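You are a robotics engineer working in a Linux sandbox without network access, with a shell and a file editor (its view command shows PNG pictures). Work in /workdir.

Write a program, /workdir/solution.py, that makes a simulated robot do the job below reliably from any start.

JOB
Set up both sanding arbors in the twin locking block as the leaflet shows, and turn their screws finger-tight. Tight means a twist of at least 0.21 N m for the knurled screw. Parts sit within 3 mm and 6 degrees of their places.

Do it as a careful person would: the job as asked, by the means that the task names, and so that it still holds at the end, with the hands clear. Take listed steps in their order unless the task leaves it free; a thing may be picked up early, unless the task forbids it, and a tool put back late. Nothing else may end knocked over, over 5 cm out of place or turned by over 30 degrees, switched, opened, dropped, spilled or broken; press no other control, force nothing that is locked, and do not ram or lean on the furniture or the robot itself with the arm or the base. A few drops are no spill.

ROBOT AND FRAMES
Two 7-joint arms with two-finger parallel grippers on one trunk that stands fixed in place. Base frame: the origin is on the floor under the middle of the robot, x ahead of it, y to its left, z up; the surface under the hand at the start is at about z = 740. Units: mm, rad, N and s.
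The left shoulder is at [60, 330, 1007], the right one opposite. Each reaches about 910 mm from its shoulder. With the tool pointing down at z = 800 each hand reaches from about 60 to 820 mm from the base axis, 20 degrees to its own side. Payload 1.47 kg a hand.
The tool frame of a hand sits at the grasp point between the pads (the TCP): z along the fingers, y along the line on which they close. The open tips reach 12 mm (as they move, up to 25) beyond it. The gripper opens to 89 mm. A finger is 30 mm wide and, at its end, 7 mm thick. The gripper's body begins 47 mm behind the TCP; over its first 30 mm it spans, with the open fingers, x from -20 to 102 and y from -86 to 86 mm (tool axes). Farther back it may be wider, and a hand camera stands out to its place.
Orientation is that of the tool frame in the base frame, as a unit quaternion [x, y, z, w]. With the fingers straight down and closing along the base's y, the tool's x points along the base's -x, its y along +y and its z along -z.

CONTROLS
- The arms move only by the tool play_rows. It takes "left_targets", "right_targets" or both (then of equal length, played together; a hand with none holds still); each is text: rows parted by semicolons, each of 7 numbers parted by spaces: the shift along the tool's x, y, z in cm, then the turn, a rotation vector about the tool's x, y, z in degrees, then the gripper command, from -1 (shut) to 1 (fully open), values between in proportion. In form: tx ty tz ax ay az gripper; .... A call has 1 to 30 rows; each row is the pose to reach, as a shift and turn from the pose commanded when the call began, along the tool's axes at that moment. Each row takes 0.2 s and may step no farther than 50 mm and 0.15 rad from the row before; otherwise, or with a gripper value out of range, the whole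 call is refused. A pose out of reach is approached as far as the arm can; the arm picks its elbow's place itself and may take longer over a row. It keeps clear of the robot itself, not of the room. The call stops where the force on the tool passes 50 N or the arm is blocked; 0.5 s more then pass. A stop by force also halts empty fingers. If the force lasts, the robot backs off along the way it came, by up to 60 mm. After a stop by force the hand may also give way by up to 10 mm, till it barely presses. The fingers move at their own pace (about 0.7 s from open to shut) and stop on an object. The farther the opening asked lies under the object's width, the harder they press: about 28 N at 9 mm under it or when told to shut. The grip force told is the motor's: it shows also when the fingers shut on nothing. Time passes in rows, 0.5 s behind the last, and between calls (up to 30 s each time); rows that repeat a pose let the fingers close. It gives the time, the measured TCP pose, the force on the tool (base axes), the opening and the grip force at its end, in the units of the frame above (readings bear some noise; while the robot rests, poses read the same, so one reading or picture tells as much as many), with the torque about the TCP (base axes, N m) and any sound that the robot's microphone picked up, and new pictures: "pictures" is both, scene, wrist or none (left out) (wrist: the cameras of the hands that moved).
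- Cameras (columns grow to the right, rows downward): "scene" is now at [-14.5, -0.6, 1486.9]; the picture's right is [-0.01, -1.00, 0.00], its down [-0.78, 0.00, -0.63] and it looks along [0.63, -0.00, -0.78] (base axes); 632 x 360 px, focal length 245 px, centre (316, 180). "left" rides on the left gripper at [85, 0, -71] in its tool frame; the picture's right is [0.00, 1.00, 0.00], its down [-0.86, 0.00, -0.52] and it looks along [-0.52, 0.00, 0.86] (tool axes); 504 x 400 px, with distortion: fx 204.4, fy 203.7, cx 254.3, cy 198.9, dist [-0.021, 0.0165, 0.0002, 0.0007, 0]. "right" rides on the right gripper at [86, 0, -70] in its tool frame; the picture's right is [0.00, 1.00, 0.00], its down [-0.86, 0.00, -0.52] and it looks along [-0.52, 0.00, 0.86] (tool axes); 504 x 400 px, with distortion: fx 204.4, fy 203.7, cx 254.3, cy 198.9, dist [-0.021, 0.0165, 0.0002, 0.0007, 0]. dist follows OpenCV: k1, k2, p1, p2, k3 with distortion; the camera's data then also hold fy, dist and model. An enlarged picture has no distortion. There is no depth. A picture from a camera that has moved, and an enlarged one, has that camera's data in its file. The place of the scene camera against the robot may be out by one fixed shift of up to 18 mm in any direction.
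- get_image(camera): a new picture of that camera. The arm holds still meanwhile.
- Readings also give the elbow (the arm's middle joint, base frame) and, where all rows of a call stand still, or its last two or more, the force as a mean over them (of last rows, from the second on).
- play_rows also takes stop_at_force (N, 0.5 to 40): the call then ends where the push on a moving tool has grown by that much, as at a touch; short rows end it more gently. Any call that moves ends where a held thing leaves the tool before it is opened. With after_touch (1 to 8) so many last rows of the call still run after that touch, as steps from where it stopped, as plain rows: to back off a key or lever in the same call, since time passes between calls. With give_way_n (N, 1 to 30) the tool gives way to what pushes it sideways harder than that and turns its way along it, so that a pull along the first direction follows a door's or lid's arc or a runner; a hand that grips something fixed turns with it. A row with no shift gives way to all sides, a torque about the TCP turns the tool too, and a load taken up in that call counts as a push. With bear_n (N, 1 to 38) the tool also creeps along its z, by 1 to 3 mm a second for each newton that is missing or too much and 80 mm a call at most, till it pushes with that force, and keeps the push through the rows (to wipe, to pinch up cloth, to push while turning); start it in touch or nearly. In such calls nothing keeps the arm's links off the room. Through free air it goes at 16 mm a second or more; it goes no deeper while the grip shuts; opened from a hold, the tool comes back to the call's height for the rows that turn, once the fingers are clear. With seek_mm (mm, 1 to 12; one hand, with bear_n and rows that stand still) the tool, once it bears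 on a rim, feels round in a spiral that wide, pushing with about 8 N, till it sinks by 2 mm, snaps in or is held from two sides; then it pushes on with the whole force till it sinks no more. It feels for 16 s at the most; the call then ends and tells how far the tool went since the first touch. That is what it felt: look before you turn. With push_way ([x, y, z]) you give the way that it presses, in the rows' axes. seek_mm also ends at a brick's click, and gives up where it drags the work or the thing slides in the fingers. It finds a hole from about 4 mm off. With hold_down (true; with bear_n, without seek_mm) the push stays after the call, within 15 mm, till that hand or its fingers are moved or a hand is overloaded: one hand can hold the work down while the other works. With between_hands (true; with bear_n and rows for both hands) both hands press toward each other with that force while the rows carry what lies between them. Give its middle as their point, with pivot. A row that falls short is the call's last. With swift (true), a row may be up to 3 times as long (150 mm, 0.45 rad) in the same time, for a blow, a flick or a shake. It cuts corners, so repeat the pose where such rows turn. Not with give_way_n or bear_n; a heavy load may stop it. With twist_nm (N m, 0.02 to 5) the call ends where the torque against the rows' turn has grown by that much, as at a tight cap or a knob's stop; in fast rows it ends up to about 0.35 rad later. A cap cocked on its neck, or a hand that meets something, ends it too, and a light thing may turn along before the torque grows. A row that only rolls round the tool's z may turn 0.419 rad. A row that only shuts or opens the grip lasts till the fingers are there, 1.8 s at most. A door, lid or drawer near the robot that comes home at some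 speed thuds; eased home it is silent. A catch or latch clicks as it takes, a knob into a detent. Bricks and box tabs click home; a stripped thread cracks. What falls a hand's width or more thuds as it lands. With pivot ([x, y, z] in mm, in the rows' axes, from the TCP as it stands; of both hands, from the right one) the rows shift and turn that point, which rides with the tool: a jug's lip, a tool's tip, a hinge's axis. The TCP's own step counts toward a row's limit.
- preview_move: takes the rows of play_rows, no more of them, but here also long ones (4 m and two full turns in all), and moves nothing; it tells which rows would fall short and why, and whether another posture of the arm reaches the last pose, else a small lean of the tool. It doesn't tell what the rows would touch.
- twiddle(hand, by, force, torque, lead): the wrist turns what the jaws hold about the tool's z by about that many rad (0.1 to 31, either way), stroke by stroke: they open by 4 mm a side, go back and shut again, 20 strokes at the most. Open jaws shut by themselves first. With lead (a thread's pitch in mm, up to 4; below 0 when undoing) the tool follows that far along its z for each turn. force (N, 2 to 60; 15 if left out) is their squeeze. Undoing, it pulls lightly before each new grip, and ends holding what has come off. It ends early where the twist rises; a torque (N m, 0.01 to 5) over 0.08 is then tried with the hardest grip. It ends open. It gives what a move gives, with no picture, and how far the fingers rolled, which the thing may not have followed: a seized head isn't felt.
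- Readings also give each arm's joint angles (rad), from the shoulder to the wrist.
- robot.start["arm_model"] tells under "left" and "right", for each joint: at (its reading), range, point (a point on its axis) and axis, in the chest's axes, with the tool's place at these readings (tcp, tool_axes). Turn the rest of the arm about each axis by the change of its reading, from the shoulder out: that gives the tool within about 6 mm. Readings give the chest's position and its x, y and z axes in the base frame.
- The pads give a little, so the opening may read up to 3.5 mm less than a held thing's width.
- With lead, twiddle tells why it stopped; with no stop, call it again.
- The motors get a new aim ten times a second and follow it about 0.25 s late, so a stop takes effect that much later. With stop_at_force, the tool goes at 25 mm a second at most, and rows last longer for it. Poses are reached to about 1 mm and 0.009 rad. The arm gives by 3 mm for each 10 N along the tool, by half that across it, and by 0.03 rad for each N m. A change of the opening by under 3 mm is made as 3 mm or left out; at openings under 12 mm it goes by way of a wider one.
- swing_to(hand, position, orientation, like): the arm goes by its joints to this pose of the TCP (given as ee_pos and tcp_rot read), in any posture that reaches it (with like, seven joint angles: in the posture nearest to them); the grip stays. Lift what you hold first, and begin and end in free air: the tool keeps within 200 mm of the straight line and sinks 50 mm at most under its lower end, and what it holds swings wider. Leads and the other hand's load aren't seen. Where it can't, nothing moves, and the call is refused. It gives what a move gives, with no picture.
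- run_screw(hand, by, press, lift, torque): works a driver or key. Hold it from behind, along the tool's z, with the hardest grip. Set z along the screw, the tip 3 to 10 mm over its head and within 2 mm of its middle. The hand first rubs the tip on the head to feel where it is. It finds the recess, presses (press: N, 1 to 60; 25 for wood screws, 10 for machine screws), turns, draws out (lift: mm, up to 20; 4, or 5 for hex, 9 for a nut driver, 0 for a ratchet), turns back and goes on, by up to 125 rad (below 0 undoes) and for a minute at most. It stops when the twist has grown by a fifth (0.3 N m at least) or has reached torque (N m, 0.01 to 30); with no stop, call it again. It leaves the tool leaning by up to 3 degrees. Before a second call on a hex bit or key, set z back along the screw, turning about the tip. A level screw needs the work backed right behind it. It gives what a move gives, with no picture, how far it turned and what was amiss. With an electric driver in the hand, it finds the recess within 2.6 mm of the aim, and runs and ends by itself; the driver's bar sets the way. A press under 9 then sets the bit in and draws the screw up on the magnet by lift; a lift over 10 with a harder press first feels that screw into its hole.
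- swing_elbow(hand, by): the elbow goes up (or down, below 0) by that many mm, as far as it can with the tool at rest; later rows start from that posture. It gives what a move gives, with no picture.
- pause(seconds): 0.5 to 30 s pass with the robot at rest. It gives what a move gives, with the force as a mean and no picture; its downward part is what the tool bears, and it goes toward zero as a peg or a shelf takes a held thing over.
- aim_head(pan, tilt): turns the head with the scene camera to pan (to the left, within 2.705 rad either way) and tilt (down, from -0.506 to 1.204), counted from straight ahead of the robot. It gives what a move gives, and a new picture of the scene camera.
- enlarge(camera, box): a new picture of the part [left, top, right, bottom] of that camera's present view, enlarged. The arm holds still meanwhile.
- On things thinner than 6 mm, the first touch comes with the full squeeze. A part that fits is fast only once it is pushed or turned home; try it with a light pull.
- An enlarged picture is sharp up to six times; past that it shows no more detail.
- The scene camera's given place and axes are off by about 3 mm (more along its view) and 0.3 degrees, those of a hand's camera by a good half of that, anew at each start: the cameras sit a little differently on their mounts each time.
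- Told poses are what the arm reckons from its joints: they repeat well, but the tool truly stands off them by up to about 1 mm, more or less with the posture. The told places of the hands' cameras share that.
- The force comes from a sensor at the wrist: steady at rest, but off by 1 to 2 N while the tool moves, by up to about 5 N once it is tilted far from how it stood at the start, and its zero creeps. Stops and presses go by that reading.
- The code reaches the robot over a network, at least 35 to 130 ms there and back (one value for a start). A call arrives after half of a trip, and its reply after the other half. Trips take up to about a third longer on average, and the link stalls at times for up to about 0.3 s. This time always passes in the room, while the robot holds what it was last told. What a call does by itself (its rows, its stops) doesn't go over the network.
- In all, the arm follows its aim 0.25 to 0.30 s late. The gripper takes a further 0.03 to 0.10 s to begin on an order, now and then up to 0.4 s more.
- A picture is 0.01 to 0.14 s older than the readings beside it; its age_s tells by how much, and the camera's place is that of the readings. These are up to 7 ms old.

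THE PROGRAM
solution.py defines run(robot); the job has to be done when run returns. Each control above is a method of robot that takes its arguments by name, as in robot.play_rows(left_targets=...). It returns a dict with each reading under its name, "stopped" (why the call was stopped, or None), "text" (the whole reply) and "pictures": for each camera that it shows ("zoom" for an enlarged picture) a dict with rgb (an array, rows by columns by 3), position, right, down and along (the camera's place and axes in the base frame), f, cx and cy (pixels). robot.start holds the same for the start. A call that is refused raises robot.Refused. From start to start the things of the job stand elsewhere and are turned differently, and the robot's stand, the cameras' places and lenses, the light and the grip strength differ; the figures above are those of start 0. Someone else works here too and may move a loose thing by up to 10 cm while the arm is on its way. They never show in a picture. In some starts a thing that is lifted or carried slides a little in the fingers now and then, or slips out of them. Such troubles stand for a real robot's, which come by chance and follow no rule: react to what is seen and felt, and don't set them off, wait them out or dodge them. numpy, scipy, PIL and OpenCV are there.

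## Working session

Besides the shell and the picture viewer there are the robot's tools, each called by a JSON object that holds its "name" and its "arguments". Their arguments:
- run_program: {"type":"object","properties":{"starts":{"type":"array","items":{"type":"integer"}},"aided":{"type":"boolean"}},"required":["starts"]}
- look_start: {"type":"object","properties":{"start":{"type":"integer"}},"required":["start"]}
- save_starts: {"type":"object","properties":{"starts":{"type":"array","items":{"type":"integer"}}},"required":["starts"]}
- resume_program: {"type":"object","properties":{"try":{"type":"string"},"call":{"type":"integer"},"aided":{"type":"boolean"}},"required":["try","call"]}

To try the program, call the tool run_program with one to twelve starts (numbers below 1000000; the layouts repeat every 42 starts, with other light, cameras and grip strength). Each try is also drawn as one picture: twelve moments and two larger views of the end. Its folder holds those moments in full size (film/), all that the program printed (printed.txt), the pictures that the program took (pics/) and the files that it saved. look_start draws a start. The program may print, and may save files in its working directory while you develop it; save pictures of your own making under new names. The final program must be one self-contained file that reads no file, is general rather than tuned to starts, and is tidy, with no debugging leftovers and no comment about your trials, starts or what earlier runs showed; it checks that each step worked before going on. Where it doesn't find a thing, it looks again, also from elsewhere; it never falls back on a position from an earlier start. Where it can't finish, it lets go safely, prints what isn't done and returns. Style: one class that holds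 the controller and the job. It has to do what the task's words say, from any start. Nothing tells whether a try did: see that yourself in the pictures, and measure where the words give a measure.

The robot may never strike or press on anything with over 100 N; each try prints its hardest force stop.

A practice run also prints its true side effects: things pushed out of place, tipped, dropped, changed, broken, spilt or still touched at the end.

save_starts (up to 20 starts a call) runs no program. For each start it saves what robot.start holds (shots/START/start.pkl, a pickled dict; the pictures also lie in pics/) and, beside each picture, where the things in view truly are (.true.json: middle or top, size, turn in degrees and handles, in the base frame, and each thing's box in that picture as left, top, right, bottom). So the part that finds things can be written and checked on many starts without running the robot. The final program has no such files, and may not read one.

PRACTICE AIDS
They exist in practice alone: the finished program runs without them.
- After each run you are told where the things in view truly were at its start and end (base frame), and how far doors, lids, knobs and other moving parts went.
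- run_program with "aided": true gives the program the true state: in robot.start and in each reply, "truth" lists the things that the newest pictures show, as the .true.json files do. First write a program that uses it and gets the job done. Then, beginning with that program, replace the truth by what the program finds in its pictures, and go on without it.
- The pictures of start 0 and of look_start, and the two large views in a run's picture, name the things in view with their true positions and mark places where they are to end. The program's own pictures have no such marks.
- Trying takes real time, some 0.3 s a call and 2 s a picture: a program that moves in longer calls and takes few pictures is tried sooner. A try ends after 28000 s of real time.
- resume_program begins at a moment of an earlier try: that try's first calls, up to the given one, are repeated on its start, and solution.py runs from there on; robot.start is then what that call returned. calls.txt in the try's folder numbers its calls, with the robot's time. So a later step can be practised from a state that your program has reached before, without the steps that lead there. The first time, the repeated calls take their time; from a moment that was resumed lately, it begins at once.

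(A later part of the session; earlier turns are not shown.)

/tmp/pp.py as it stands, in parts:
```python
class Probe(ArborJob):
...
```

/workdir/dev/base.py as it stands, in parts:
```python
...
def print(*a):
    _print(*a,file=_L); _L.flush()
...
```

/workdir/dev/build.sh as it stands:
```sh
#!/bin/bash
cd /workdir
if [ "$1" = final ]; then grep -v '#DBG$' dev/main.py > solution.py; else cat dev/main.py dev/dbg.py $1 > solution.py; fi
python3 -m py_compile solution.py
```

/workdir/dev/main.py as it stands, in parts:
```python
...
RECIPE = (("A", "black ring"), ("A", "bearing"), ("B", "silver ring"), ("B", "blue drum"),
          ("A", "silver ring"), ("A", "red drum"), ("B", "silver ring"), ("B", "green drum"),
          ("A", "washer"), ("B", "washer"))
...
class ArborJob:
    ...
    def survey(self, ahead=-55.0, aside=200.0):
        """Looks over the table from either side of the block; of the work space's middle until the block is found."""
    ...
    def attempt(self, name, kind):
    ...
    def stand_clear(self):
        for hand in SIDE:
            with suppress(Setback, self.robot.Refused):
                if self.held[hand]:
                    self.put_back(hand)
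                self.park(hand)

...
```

```bash
cd /workdir && awk '$2>1011 && $2<1016' runs/037_start141/calls.txt; cat > /tmp/p.py <<'EOF'
def run(robot):
    j = Probe(robot, {'left': 46.0, 'right': 44.0},
              {'left': np.array([-0.02, 1.83, -0.98, 0.12, -0.07, -0.03]), 'right': np.array([0.58, 0, -4.38, -0.1, -0.24, 0.0])},
              {'A': np.array([597.26, 49.69, 828]), 'B': np.array([597.56, -81.95, 828])})
    j.table_colour = {}
    for name, kind in RECIPE: j.stacks[name].append(kind)
    j.stands = {'screw': [np.array([630., -250, 783]), np.array([661.5, -301, 783])], 'arbor': [np.array([540., 241, 921]), np.array([630., 233, 921])]}
    j.to_do = [('B', 'screw')]
    try:
        j.survey()
        j.attempt('B', 'screw')
    except Exception as e:
        print(repr(e))
    j.stand_clear()
EOF
cat dev/probe.py /tmp/p.py > /tmp/pp.py; dev/build.sh /tmp/pp.py
```

```text
538 1011.5 s play_rows
539 1012.4 s play_rows
540 1013.2 s play_rows
541 1013.3 s enlarge
542 1013.5 s get_image
543 1013.6 s enlarge
544 1014.4 s play_rows
```

{"name": "resume_program", "arguments": {"try": "037_start141", "call": 544}}

```text
start 141: the program ran to its end; ended at 1368 s after 122 calls; force stops 0; side effects: none; picture: runs/038_start141/film.png
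truly, at the start (base frame, mm): long arbor middle [540.0, 241.0, 835.0], turned -95.0 degrees; black distance ring middle [517.0, -38.0, 747.0], turned 91.0 degrees; guide bearing middle [409.0, 142.0, 746.0], turned 91.0 degrees; silver distance ring middle [504.0, -111.0, 744.0], turned 86.0 degrees; red sanding drum middle [432.0, -305.0, 750.0], turned 81.0 degrees; cup washer middle [545.0, 145.0, 745.0], turned 93.0 degrees; long arbor middle [630.0, 233.0, 835.0], turned -70.0 degrees; silver distance ring middle [482.0, 99.0, 744.0], turned 122.0 degrees; blue sanding drum middle [425.0, -185.0, 750.0], turned 72.0 degrees; silver distance ring middle [417.0, -19.0, 744.0], turned 109.0 degrees; green polishing drum middle [532.0, -301.0, 749.0], turned 58.0 degrees; cup washer middle [507.0, 32.0, 745.0], turned 104.0 degrees; knurled screw middle [631.0, -249.0, 764.0], turned 121.0 degrees; knurled screw middle [662.0, -300.0, 764.0], turned 121.0 degrees; arbor stand middle [585.0, 237.0, 780.0], turned -95.0 degrees; scrap tray middle [518.0, 473.0, 755.0], turned -90.0 degrees
truly, at the end (base frame, mm): long arbor middle [598.0, -83.0, 843.0], turned -92.0 degrees; guide bearing middle [598.0, 49.0, 891.0], turned 90.0 degrees; red sanding drum middle [598.0, 48.0, 916.0], turned 96.0 degrees; cup washer middle [598.0, -83.0, 930.0], turned 132.0 degrees; long arbor middle [598.0, 49.0, 843.0], turned -92.0 degrees; blue sanding drum middle [598.0, -83.0, 889.0], turned 60.0 degrees; green polishing drum middle [598.0, -83.0, 917.0], turned 57.0 degrees; cup washer middle [598.0, 48.0, 930.0], turned 64.0 degrees; knurled screw middle [598.0, 49.0, 934.0], turned 39.0 degrees; knurled screw middle [598.0, -83.0, 934.0], turned -145.0 degrees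; brown mailer left inner wall middle [348.0, -524.0, 741.0], turned to 0.0 degrees (shut 90.0, open 0.0); brown mailer left wall top middle [348.0, -557.0, 741.0], turned to 0.0 degrees (shut 90.0, open 0.0); scrap tray middle [518.0, 473.0, 755.0], turned -90.0 degrees; brown mailer left outer wall middle [348.0, -591.0, 741.0], turned to -0.0 degrees (shut 90.0, open 0.0); spare tool holder middle [558.0, 645.0, 849.0], turned -90.0 degrees; thumb nut middle [615.0, 623.0, 869.0], turned -90.0 degrees
truly, parts that move: left sprung finger turns from 0 (shut) to 16 (open) degrees: -0 at the start, -0 to -0 on the way, -0 at the end; brown mailer left inner wall turns from 90 (shut) to 0 (open) degrees: 0 at the start, 0 to 0 on the way, 0 at the end; brown mailer left wall top turns from 90 (shut) to 0 (open) degrees: 0 at the start, 0 to 0 on the way, 0 at the end; brown mailer left outer wall turns from 90 (shut) to 0 (open) degrees: -0 at the start, -0 to -0 on the way, -0 at the end; brown mailer left back ear turns from 90 (shut) to 0 (open) degrees: 0 at the start, 0 to 0 on the way, 0 at the end
```

```bash
cd /workdir; cp dev/main.py dev/main_v11.py; grep -v "  \. [lr] \|newkey\|twist \| pic " runs/038_start141/log.txt | cut -c1-230 | head -50; grep "changed by as much" runs/038_start141/log.txt | grep -v newkey | sed 's/ j \[[^]]*\]//' | cut -c1-150
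```

```text
[1026] screws [('lying screw', [563.0, 413.0, 758.0], -0.15)]
[1026] stock []
[1026] screws []
[1026] stock [('screw', [673.0, -263.0], 0.57)]
[1026] === STEP B screw
[1034] locate [597.56 -81.95 935.5 ] -> (array([597.88, -83.76, 935.5 ]), array([-0., -0.,  1.]), 0.5) [0.91]
[1034] spindle right B [597.88 -83.76 935.5 ]
[1039] screws [('screw', [681.0, -266.0, 777.0], 0.75)]
[1039] stock [('screw', [681.0, -266.0], 0.75)]
[1051] STUDY 3 {'kind': 'upturned screw', 'top': array([ 688.03, -268.04,  777.  ]), 'head': array([ 688.03, -268.04,  746.  ]), 'axis': array([0., 0., 1.]), 'score': 0.8354467218533}
[1051] plan upturned screw right (-11.04139191149892, -311.86534090193356, -12.0, 42)
[1063] SCREW {'kind': 'upturned screw', 'top': array([ 688.03, -268.04,  777.  ]), 'head': array([ 688.03, -268.04,  746.  ]), 'axis': array([0., 0., 1.]), 'score': 0.759225281354193}
[1074] grasp 8 7.6 27.4
[1106] handover miss [-0.33  0.17 -0.58]
[1107] grasp 28 27.7 28.3
[1133] locate [596.89 -82.85 980.72] -> (array([596.54, -81.98, 981.23]), array([ 0.01, -0.01,  1.  ]), 0.49506306937999195) [0.47, 0.45, 0.44]
[1133] held screw expected [-2.61  0.   12.46] seen [-3.3  -0.48 11.8 ] tilt -0.57 0.5
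[1133] moved in hand [-0.69 -0.48 -0.66] -0.57
[1136] screw depth 0.3
[1142] screw depth after seek 13.1
[1155] locate_over [-0.38 -1.93 24.7 ] 0.66 0.58
[1224] TWIDDLE 21.12 7 None
[1238] locate_over [-0.05 -1.36 20.85] 0.49 0.55
[1303] TWIDDLE 16.93 7 it turns too hard, or the strokes slip, at about 0.29 N m
[1316] locate_over [-0.19 -1.44 17.42] 0.59 0.57
[1321] grasp 28 28.1 27.9
[1337] FIRM [0.19, 0.2, 0.22, 0.23, 0.25, 0.26, 0.39, 0.33, 0.24, 0.16]
[1345] locate_over [-0.11 -1.88 17.09] 0.67 0.56
[1350] grasp 28 27.4 27.4
[1362] FIRM [0.36, 0.24, 0.26, 0.41, 0.2, 0.52]
[1136]   . l [599.4, -84.9, 985.6] yaw 143 F [0.1, -0.4, -0.5] Tz 0.0 w 27.7 28.1 {'stop_at_force': 5} stopped in row 8 (left hand): the force on the 
```

```bash
cd /workdir && grep -B8 -A3 "met something" runs/037_start151/log.txt | sed 's/ j \[[^]]*\]//' | grep -v newkey | cut -c1-200
```

```text
[489]   . r [537.5, -416.2, 990.1] yaw -28 F [0.3, -0.5, 0.3] Tz -0.04 w 69.6 0.0   
[491]   . r [536.9, -416.4, 867.0] yaw -28 F [0.3, -0.4, 0.4] Tz -0.04 w 69.6 0.0   
[494]   . r [537.2, -416.6, 814.9] yaw -28 F [0.7, -0.3, 0.2] Tz -0.03 w 69.6 0.0 {'stop_at_force': 7}  
[494]   . pic 49 right
[494] locate [ 538.17 -417.    760.  ] -> (array([ 540.84, -415.74,  760.  ]), array([-0.,  0.,  1.]), 0.7395833333333334) [0.95, 0.31]
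[495]   . r [539.2, -414.8, 813.1] yaw -28 F [0.3, -0.2, 0.2] Tz -0.04 w 69.6 0.0   
[498]   . r [539.4, -414.6, 778.3] yaw -28 F [-0.4, 0.3, 0.8] Tz -0.01 w 69.6 0.0 {'stop_at_force': 7} stopped in row 12 (right hand): the force on the tool changed by as much as was asked; the comman
[498] SETBACK Missing('the hand met something on the way down')
[501]   . r [539.4, -414.7, 1009.7] yaw -28 F [0.4, -0.3, -0.1] Tz -0.04 w 69.6 0.2   
[503]   . r [360.1, -399.8, 1079.5] yaw -33 F [0.2, -0.2, 0.3] Tz -0.03 w 69.6 0.1   
[507]   . l [618.9, 82.4, 1099.9] yaw -4 F [0.3, 0.3, 0.7] Tz 0.01 w 88.8 0.1   
```

```bash
cd /workdir; ls; cat dev/build.sh; wc -l dev/main.py; cat dev/sum.sh
```

```text
__pycache__
dev
pics
runs
shots
solution.py
start0
#!/bin/bash
cd /workdir
if [ "$1" = final ]; then grep -v '#DBG$' dev/main.py > solution.py; else cat dev/main.py dev/dbg.py $1 > solution.py; fi
python3 -m py_compile solution.py
1532 dev/main.py
#!/bin/bash
for d in /workdir/runs/$1_start*; do echo "== $(basename $d)"; grep "SETBACK\|FIRM\|SOUND\|arbor twist\|passed its limit\|STUDY\|handover" $d/log.txt | cut -c1-150; head -3 $d/printed.txt; done
```

```bash
cd /workdir; sed -n 1,420p dev/main.py
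```

```text
"""Sets up the two sanding arbors in the twin locking block as the leaflet shows.

Lengths are in mm and angles in degrees unless a name says otherwise.
"""
from contextlib import suppress
from functools import cache

import cv2
import numpy as np
from scipy.ndimage import gaussian_filter1d, maximum_filter, uniform_filter1d
from scipy.optimize import least_squares
from scipy.spatial.transform import Rotation

TABLE = 740.0
UP = np.array([0.0, 0.0, 1.0])
DOWN = np.diag([-1.0, 1.0, -1.0])
SIDE = {"left": 1.0, "right": -1.0}
OTHER = {"left": "right", "right": "left"}

# Loose parts. rims: (radius, depth under the top) of the edges that show from above.
# band: the radii between which the top has its colour.
DRUM_RIMS = ((11.15, 0), (16.75, 0))
PARTS = {
    "red drum": dict(width=56, height=20, rims=DRUM_RIMS, band=(19, 25), colour="red"),
    "blue drum": dict(width=56, height=20, rims=DRUM_RIMS, band=(19, 25), colour="blue"),
    "green drum": dict(width=56, height=18, rims=DRUM_RIMS, band=(19, 25), colour="green"),
    "bearing": dict(width=50, height=12, rims=((11.2, 0), (21.35, 0), (24.15, 0)), band=(16, 19.5), colour="orange"),
    "silver ring": dict(width=36, height=9, rims=((11.15, 0), (17.25, 0)), band=(12.7, 16), colour="steel"),
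    "black ring": dict(width=36, height=15, rims=((11.15, 0), (17.85, 0), (17.85, 14.5)), band=(12.7, 16),
                       colour="black"),
    "washer": dict(width=34, height=10, rims=((4.45, 0), (16.2, 0)), band=(7, 14), colour="yellow"),
    "upturned washer": dict(width=34, height=10, rims=((11.3, 0), (16.4, 0)), band=(12.5, 15.5), colour="yellow"),
    "screw": dict(width=28, height=17, rims=((3.1, 0), (13.75, 0), (13.75, 12)), band=(6, 11), colour="black"),
    "upturned screw": dict(width=28, height=20, grip=8),
    "lying screw": dict(width=28, height=17.6),
}
RIMMED = [kind for kind, part in PARTS.items() if "rims" in part]
# Colours as (hue, its tolerance, least saturation) in the plane of log(red/green) and log(blue/green).
HUES = {"red": (-14, 24, 0.35), "blue": (125, 35, 0.25), "green": (-135, 35, 0.25),
        "orange": (-55, 22, 0.42), "yellow": (-80, 24, 0.55), "wood": (-48, 16, 0.17)}
# The leaflet's steps 3 to 5, in their order.
RECIPE = (("A", "black ring"), ("A", "bearing"), ("B", "silver ring"), ("B", "blue drum"),
          ("A", "silver ring"), ("A", "red drum"), ("B", "silver ring"), ("B", "green drum"),
          ("A", "washer"), ("B", "washer"))

SOCKET_RIMS = ((16.3, 0), (20.75, 0))
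SOCKET_Z = TABLE + 88
SOCKET_PITCH = 132.0
SPINDLE_RIMS = ((4.97, 0), (9.55, 0))
COLLAR_RIMS = ((18.3, 59.5),)
SPINDLE_LENGTH = 59.5
ARBOR_STAND_TOP = TABLE + 181     # top of an arbor that stands in its stand
ARBOR_SEATED_TOP = TABLE + 189    # and of one that is locked in the block
ARBOR_GRIP = 26.0                 # how far under its top an arbor is gripped
SCREW_STAND_TOP = TABLE + 43      # top of a screw that stands in its stand
SCREW_LENGTH = 37.0
# The screw as cylinders: radius, and from where to where along its axis, from the middle of its head.
SCREW_SHAPE = ((13.8, 6, -6), (8.0, -6, -11), (4.0, -11, -31))
# The ways in which a screw comes to rest: the tilt of its axis, and the height of the middle of its head.
SCREW_RESTS = {"screw": (0, 31.0), "upturned screw": (180, 6.0), "lying screw": (67, 15.2)}
SCREW_STAND_HEIGHT = 26.0
THREAD_PITCH = 1.25
TIGHT_NM = 0.27                   # the job asks for 0.21; the rest allows for the wrist sensor
FIRM_NM = 0.4                     # about the most that the fingers can pass on
SNUG_NM = 0.35                    # where twiddling ends and the slow, measured strokes begin
RESISTING_NM = 0.15               # more than a free-running screw takes
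SOFT_SQUEEZE = 5.0
SEATED_WITHIN = 2.4               # how far above its place the finger tips may feel a part that is down
# Where a part's rims seem to be in the fingers, from their true place, in the tool frame.
HELD_BIAS = np.array([0.9, 0.0, -1.0])
SQUEEZED_BIAS = np.array([-1.7, 0.0, 1.4])
TRAVEL_Z = TABLE + 270
WORK_SPACE = (600.0, 0.0)
MEETING = np.array([490.0, 0.0, TABLE + 360])
STROKE = 120.0                    # how far the wrist turns a screw with one grip
# Leans of the hand: the easy ones, either way, and those that point it outward to reach farther.
LEANS = (0.0, 12.0, -12.0, 24.0, -24.0)
OUTWARD_LEANS = (0.0, 12.0, 18.0, 24.0, 30.0, 36.0, 42.0, 48.0, 54.0, 60.0)

# The arm: shoulder to wrist when stretched, and the wrist's place behind and beside the TCP.
ARM_SPAN, WRIST_BEHIND, WRIST_BESIDE = 651.0, 247.0, 76.0


class Setback(Exception):
    """A step did not work and may be tried again."""


class Missing(Setback):
    """A thing is not where it was."""


class Slipped(Missing):
    """A thing has left the fingers."""


class Astray(Missing):
    """A part is not on the arbor where it was let go."""


class GiveUp(Exception):
    """The job cannot be carried on."""


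class ArborJob:
    """Controls both arms, reads their cameras and carries out the leaflet's steps."""

    def __init__(self, robot):
        self.robot = robot
        self.state = robot.start
        self.aim = {hand: self.pose(hand) for hand in SIDE}
        self.opening = {hand: 89.0 for hand in SIDE}
        self.held = {hand: None for hand in SIDE}
        self.roll_zero = {hand: self.state[hand + "_joint angles"][6] for hand in SIDE}
        self.shoulder = {hand: np.add(self.state["chest position"], self.state["arm_model"][hand]["point"][0])
                         for hand in SIDE}
        self.mount = {hand: self.read_mount(hand) for hand in SIDE}
        self.camera_error = {}
        self.table_colour = {}
        self.sockets = {}
        self.spindles = {hand: {} for hand in SIDE}
        self.stacks = {"A": [], "B": []}
        self.overviews = []
        self.things = []
        self.stands = {}
        self.to_do = []
        self.failed_grasps = []
        self.placed_by = None

    # ------------------------------------------------------------------ moving

    def pose(self, hand):
        return (np.array(self.state[hand + "_ee_pos"], float),
                Rotation.from_quat(self.state[hand + "_tcp_rot"]).as_matrix())

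    def place_of(self, hand):
        return self.pose(hand)[0]

    @staticmethod
    def turn(axis, degrees):
        return Rotation.from_euler(axis, degrees, degrees=True).as_matrix()

    def attitude(self, yaw, lean=0.0):
        """The tool pointing down, turned by yaw, and tipped about its closing line so that the camera rises."""
        return self.turn("z", yaw) @ DOWN @ self.turn("y", lean)

    def wrist_yaw(self, hand, place, roll=20.0):
        """The yaw at this place with the last joint rolled so far from its stop."""
        return float(np.degrees(np.arctan2(*(place - self.shoulder[hand])[1::-1]))) + SIDE[hand] * roll

    def spare_reach(self, hand, place, rot):
        """How far the arm is from being stretched in this pose."""
        out = place - self.shoulder[hand]
        beside = out - (out @ rot[:, 2]) * rot[:, 2]
        wrist = out - WRIST_BEHIND * rot[:, 2] - WRIST_BESIDE * beside / np.linalg.norm(beside)
        return ARM_SPAN - float(np.linalg.norm(wrist))

    def ceiling(self, hand, place, rot, z):
        """The highest pose over this place, up to z, that the arm reaches."""
        while z > place[2] and self.spare_reach(hand, np.array([*place[:2], z]), rot) < 8:
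            z -= 3
        return np.array([*place[:2], max(z, place[2])])

    def drawn_in(self, hand, place, rots=(DOWN,)):
        """The place, or the nearest one toward the shoulder that the hand reaches however it is turned in rots."""
        place = np.array(place, float)
        while min(self.spare_reach(hand, place, rot) for rot in rots) < 12:
            place[:2] += 0.01 * (self.shoulder[hand] - place)[:2]
        return place

    def nearer_hand(self, place):
        return min(SIDE, key=lambda hand: np.linalg.norm(place - self.shoulder[hand]))

    def least_lean(self, hand, place, yaw, spare):
        """The least outward lean with which the hand reaches this place with so much to spare."""
        return next((lean for lean in OUTWARD_LEANS
                     if self.spare_reach(hand, place, self.attitude(yaw, lean)) > spare), OUTWARD_LEANS[-1])

    def stances(self, hand, place):
        """The leans with which the hand reaches this place, least first."""
        yaws = {lean: self.wrist_yaw(hand, place, 180 if lean > 0 else 20) for lean in LEANS}
        reached = [lean for lean in LEANS if self.spare_reach(hand, place, self.attitude(yaws[lean], lean)) > 12]
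        return reached or [self.least_lean(hand, place, self.wrist_yaw(hand, place, 180), 12)]

    def yaw_of(self, hand):
        """The hand's turn about the vertical, with the full turns counted by the last joint."""
        closing = self.aim[hand][1][:, 1]
        yaw = np.degrees(np.arctan2(-closing[0], closing[1]))
        by_joint = SIDE[hand] * np.degrees(self.state[hand + "_joint angles"][6] - self.roll_zero[hand])
        return yaw + 360 * np.round((by_joint - yaw) / 360)

    @staticmethod
    def tip_length(opening):
        """How far the finger tips reach beyond the TCP at this opening."""
        return float(np.interp(opening, (22, 36, 48, 57, 66, 89), (25.3, 24.5, 23.1, 21.7, 19.8, 12.7)))

    def play(self, hand, poses, **options):
        """Plays poses given in the base frame; returns why the call stopped, or None."""
        start, start_rot = self.aim[hand]
        grip = np.clip(self.opening[hand] / 44.5 - 1, -1, 1)
        rows = []
        for place, rot in poses:
            shift = start_rot.T @ (place - start) / 10
            twist = Rotation.from_matrix(start_rot.T @ rot).as_rotvec(degrees=True)
            rows.append(" ".join(f"{value:.4f}" for value in (*shift, *twist, grip)))
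        self.state = self.robot.play_rows(**{hand + "_targets": "; ".join(rows)}, **options)
        (place, rot), (wanted, wanted_rot) = self.pose(hand), poses[-1]
        miss = Rotation.from_matrix(wanted_rot.T @ rot).as_rotvec()
        if self.state["stopped"] or np.linalg.norm(place - wanted) > 2.5 or np.linalg.norm(miss) > 0.03:
            self.aim[hand] = place, rot
        else:
            self.aim[hand] = (wanted + 0.35 * (place - wanted),
                              wanted_rot @ Rotation.from_rotvec(0.35 * miss).as_matrix())
        self.dbg_state(hand, options)  #DBG
        if self.held[hand] and not self.holds(hand):
            self.held[hand] = None
            raise Slipped("it slipped out of the fingers")
        return self.state["stopped"]

    def line_of_poses(self, hand, place, yaw, lean, step, rot):
        start, start_rot = self.aim[hand]
        swing = 0.0 if yaw is None else yaw - self.yaw_of(hand)
        end_rot = rot if yaw is None else self.attitude(yaw, lean)
        rest = Rotation.from_matrix(start_rot.T @ self.turn("z", -swing) @ end_rot).as_rotvec()
        angle = abs(np.radians(swing)) + np.linalg.norm(rest)
        count = int(np.ceil(max(np.linalg.norm(place - start) / step, angle / 0.135, 1e-3)))
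        paces = np.array([0.35, 0.7] + [1.0] * (count - 1) + [0.7, 0.35]) if count > 2 else np.ones(count)
        return [(start + share * (place - start),
                 self.turn("z", share * swing) @ start_rot @ Rotation.from_rotvec(share * rest).as_matrix())
                for share in np.cumsum(paces) / paces.sum()]

    def glide(self, hand, place, yaw=None, lean=0.0, step=40.0, rot=None, **options):
        """Goes in a straight line, turning to a yaw and lean or to the axes rot; with neither it does not turn."""
        rot = self.aim[hand][1] if rot is None else rot
        for _ in range(5):
            poses = self.line_of_poses(hand, np.asarray(place, float), yaw, lean, step, rot)
            stopped = self.play(hand, poses if len(poses) <= 30 else poses[:24], **options)
            if stopped or len(poses) <= 30:
                break
        return stopped

    def move(self, hand, place, yaw=None, lean=0.0, step=40.0, rot=None):
        """A move through free air, which has to arrive."""
        rot = self.aim[hand][1] if rot is None else rot
        end_rot = rot if yaw is None else self.attitude(yaw, lean)
        for _ in range(3):
            stopped = self.glide(hand, place, yaw, lean, step, rot)
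            if stopped and "force" in stopped:
                break
            miss = Rotation.from_matrix(end_rot.T @ self.pose(hand)[1]).magnitude()
            if miss < 0.05 and np.linalg.norm(self.place_of(hand) - place) < 3:
                return
        raise Setback(f"the {hand} hand did not get where it was sent")

    def stay(self, hand, rows=1, **options):
        return self.play(hand, [self.aim[hand]] * rows, **options)

    def lower(self, hand, z, force, step=5.0):
        """Goes straight down to z or to a touch; returns how far above z it ended."""
        self.glide(hand, [*self.aim[hand][0][:2], z], step=step, stop_at_force=force)
        return self.place_of(hand)[2] - z

    def descend(self, hand, place, step=5.0):
        """Goes straight down to the height of a place where the hand should meet nothing."""
        if self.lower(hand, place[2], 7, step) > 2.5:
            raise Missing("the hand met something on the way down")

    def press(self, hand, force, **options):
        """Bears straight down, however the hand leans."""
        self.stay(hand, 3, bear_n=force, push_way=(self.aim[hand][1].T @ -UP).round(4).tolist(), **options)

    def swivel(self, hand, axis, degrees):
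        """Turns the hand about the upright axis through this point."""
        place, rot = self.aim[hand]
        rows = min(int(abs(degrees) / 4) + 1, 20)
        turns = [self.turn("z", degrees * (row + 1) / rows) for row in range(rows)]
        self.play(hand, [(axis + turn @ (place - axis), turn @ rot) for turn in turns])

    def rise(self, hand, z, step=30.0):
        goal = self.ceiling(hand, *self.aim[hand], z)
        if self.place_of(hand)[2] < goal[2] - 2:
            self.move(hand, goal, step=step)

    def travel(self, hand, place, yaw=None, lean=0.0, over=TRAVEL_Z):
        """Goes up, across and down; the other hand leaves the bench first."""
        other = OTHER[hand]
        yaw = self.wrist_yaw(hand, place) if yaw is None else yaw
        if SIDE[hand] * (place[1] - self.place_of(other)[1]) < 360 or SIDE[hand] * place[1] < 150:
            self.park(other)
        if np.linalg.norm(self.place_of(hand)[:2] - place[:2]) > 45 or abs(self.yaw_of(hand) - yaw) > 10:
            self.rise(hand, over)
            start, rot = self.aim[hand]
            if start[2] < over - 20:
                self.log("CORNER", start, over)  #DBG
                self.move(hand, self.drawn_in(hand, [*start[:2], over], [rot]))
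            self.cross(hand, self.ceiling(hand, place, self.attitude(yaw, lean), over), yaw, lean)
        self.move(hand, place, yaw, lean)

    def cross(self, hand, place, yaw, lean):
        """A move above the things on the bench; a turn that would overstretch the arm is made nearer the shoulder."""
        poses = self.line_of_poses(hand, place, yaw, lean, 40.0, None)
        if min(self.spare_reach(hand, *pose) for pose in poses) < 2:
            corner = self.drawn_in(hand, self.aim[hand][0], [rot for _, rot in poses])
            self.log("DETOUR", corner)  #DBG
            self.move(hand, corner)
            self.move(hand, corner, yaw, lean)
        self.move(hand, place, yaw, lean)

    def park(self, hand):
        rest = np.array([360.0, 400.0 * SIDE[hand], TRAVEL_Z + 70])
        if np.linalg.norm(self.place_of(hand) - rest) > 20:
            self.rise(hand, TRAVEL_Z)
            self.cross(hand, rest, self.wrist_yaw(hand, rest), 0.0)

    def is_tangled(self, hand, limit):
        """Whether the first joint has strayed from the way that the arm points, toward its stop."""
        pointing = -SIDE[hand] * np.radians(self.wrist_yaw(hand, self.place_of(hand), 0))
        return abs(self.state[hand + "_joint angles"][0] - pointing) > limit

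    def untangle(self, hand):
        """Away from the bench, swings the arm into its plain posture."""
        self.park(hand)
        place, rot = self.pose(hand)
        angles = self.state[hand + "_joint angles"]
        plain = [-SIDE[hand] * np.radians(self.wrist_yaw(hand, place, 0)), -0.4, 0.0, 2.2, 0.0, 1.4, angles[6]]
        with suppress(self.robot.Refused):
            self.state = self.robot.swing_to(hand=hand, position=place.tolist(), like=np.array(plain).tolist(),
                                             orientation=Rotation.from_matrix(rot).as_quat().tolist())
        self.aim[hand] = self.pose(hand)
        self.log("UNTANGLE", hand, angles, self.state[hand + "_joint angles"])  #DBG

    def set_fingers(self, hand, opening):
        self.held[hand] = None
        self.opening[hand] = opening
        self.stay(hand, 2)

    def grasp(self, hand, width, yaw, lean, soft=False):
        """Shuts the fingers and checks that a thing of this width is between them; a soft one is held lightly."""
        opening = self.opening[hand]
        self.set_fingers(hand, width - SOFT_SQUEEZE if soft else 0.0)
        self.log("grasp", width, self.state[hand + "_grip_width"], self.state[hand + "_gripper_force"])  #DBG
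        self.held[hand] = dict(width=width, place=self.place_of(hand), yaw=yaw, lean=lean, opening=opening)
        if not self.holds(hand) or self.state[hand + "_grip_width"] > width + 2:
            self.set_fingers(hand, opening)
            raise Missing("the fingers did not close on it")

    def holds(self, hand):
        return (self.state[hand + "_grip_width"] > 0.9 * self.held[hand]["width"] - 4
                and self.state[hand + "_gripper_force"] > 0.8)

    def put_back(self, hand):
        """Sets what the hand holds down where it was taken from."""
        origin = self.held[hand]
        try:
            self.rise(hand, TRAVEL_Z, step=10)
            above = self.ceiling(hand, origin["place"], self.attitude(origin["yaw"], origin["lean"]), TRAVEL_Z)
            self.travel(hand, above, origin["yaw"], origin["lean"])
            for seek in (5, 10):
                if self.lower(hand, origin["place"][2] - 3, 9) > 8:
                    self.press(hand, 6, seek_mm=seek)
        except Setback:
            self.lower(hand, TABLE + 27, 9)
        self.set_fingers(hand, origin["opening"])

    # ----------------------------------------------------------------- cameras

    def read_mount(self, hand):
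        """The hand camera's place and axes in the tool frame."""
        picture = self.robot.start["pictures"][hand]
        place, rot = self.pose(hand)
        axes = np.array([picture["right"], picture["down"], picture["along"]], float)
        return dict(place=rot.T @ (np.array(picture["position"]) - place), axes=axes @ rot,
                    f=picture["f"], cx=picture["cx"], cy=picture["cy"], size=picture["rgb"].shape[1::-1])

    def picture(self, hand, point, span):
        """An enlarged picture from a hand's camera that shows about span mm round the point."""
        mount, (place, rot) = self.mount[hand], self.pose(hand)
        ray = mount["axes"] @ (rot.T @ (np.asarray(point) - place) - mount["place"])
        middle = np.array([mount["cx"], mount["cy"]]) + mount["f"] * ray[:2] / ray[2]
        size = np.array(mount["size"], float)
        half = size / 2 * np.clip(span * mount["f"] / ray[2] / size[1], 1 / 6, 0.9)
        middle = np.clip(middle, half, size - half)
        box = [int(round(value)) for value in (*(middle - half), *(middle + half))]
        taken = self.robot.enlarge(camera=hand, box=box)["pictures"]["zoom"]
        self.dbg_pic(hand, taken)  #DBG
        return self.make_view(hand, taken)

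    def make_view(self, hand, taken):
        mount = self.mount[hand]
        axes = np.array([taken["right"], taken["down"], taken["along"]], float)
        rot = axes.T @ mount["axes"]
        error = self.camera_error.get(hand, np.zeros(6))
        rgb = np.asarray(taken["rgb"], np.float32)
        return dict(hand=hand, rgb=rgb, tone=cv2.GaussianBlur(np.log(rgb + 25), (0, 0), 0.7), rot=rot,
                    tcp=np.array(taken["position"]) - rot @ mount["place"],
                    eye=np.array(taken["position"]) + rot @ error[:3],
                    axes=axes @ Rotation.from_rotvec(rot @ error[3:]).as_matrix().T,
                    f=taken["f"], centre=np.array([taken["cx"], taken["cy"]]) - 0.5)

    @staticmethod
    def project(view, points):
        rays = (np.asarray(points) - view["eye"]) @ view["axes"].T
        return (view["centre"] + view["f"] * rays[..., :2] / np.maximum(rays[..., 2:], 1.0)).astype(np.float32)

    def sample(self, view, points, layer="tone"):
        """Picture values at a two-dimensional array of points, and which of these are in view."""
        pixels = self.project(view, points)
        inside = ((pixels >= 2) & (pixels <= np.array(view["rgb"].shape[1::-1]) - 3)).all(-1)
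        return cv2.remap(view[layer], pixels, None, cv2.INTER_LINEAR, borderMode=cv2.BORDER_REPLICATE), inside

    @staticmethod
    def pixel_size(view, point):
        return float((np.asarray(point) - view["eye"]) @ view["axes"][2] / view["f"])

    @staticmethod
    def rings_of_points(centre, radii, count=36, rot=np.eye(3)):
        angles = np.arange(count) * 2 * np.pi / count
        spokes = np.stack([np.cos(angles), np.sin(angles), np.zeros(count)], 1) @ rot.T
        return np.asarray(centre) + spokes[:, None] * np.asarray(radii, float)[:, None]

    @staticmethod
```

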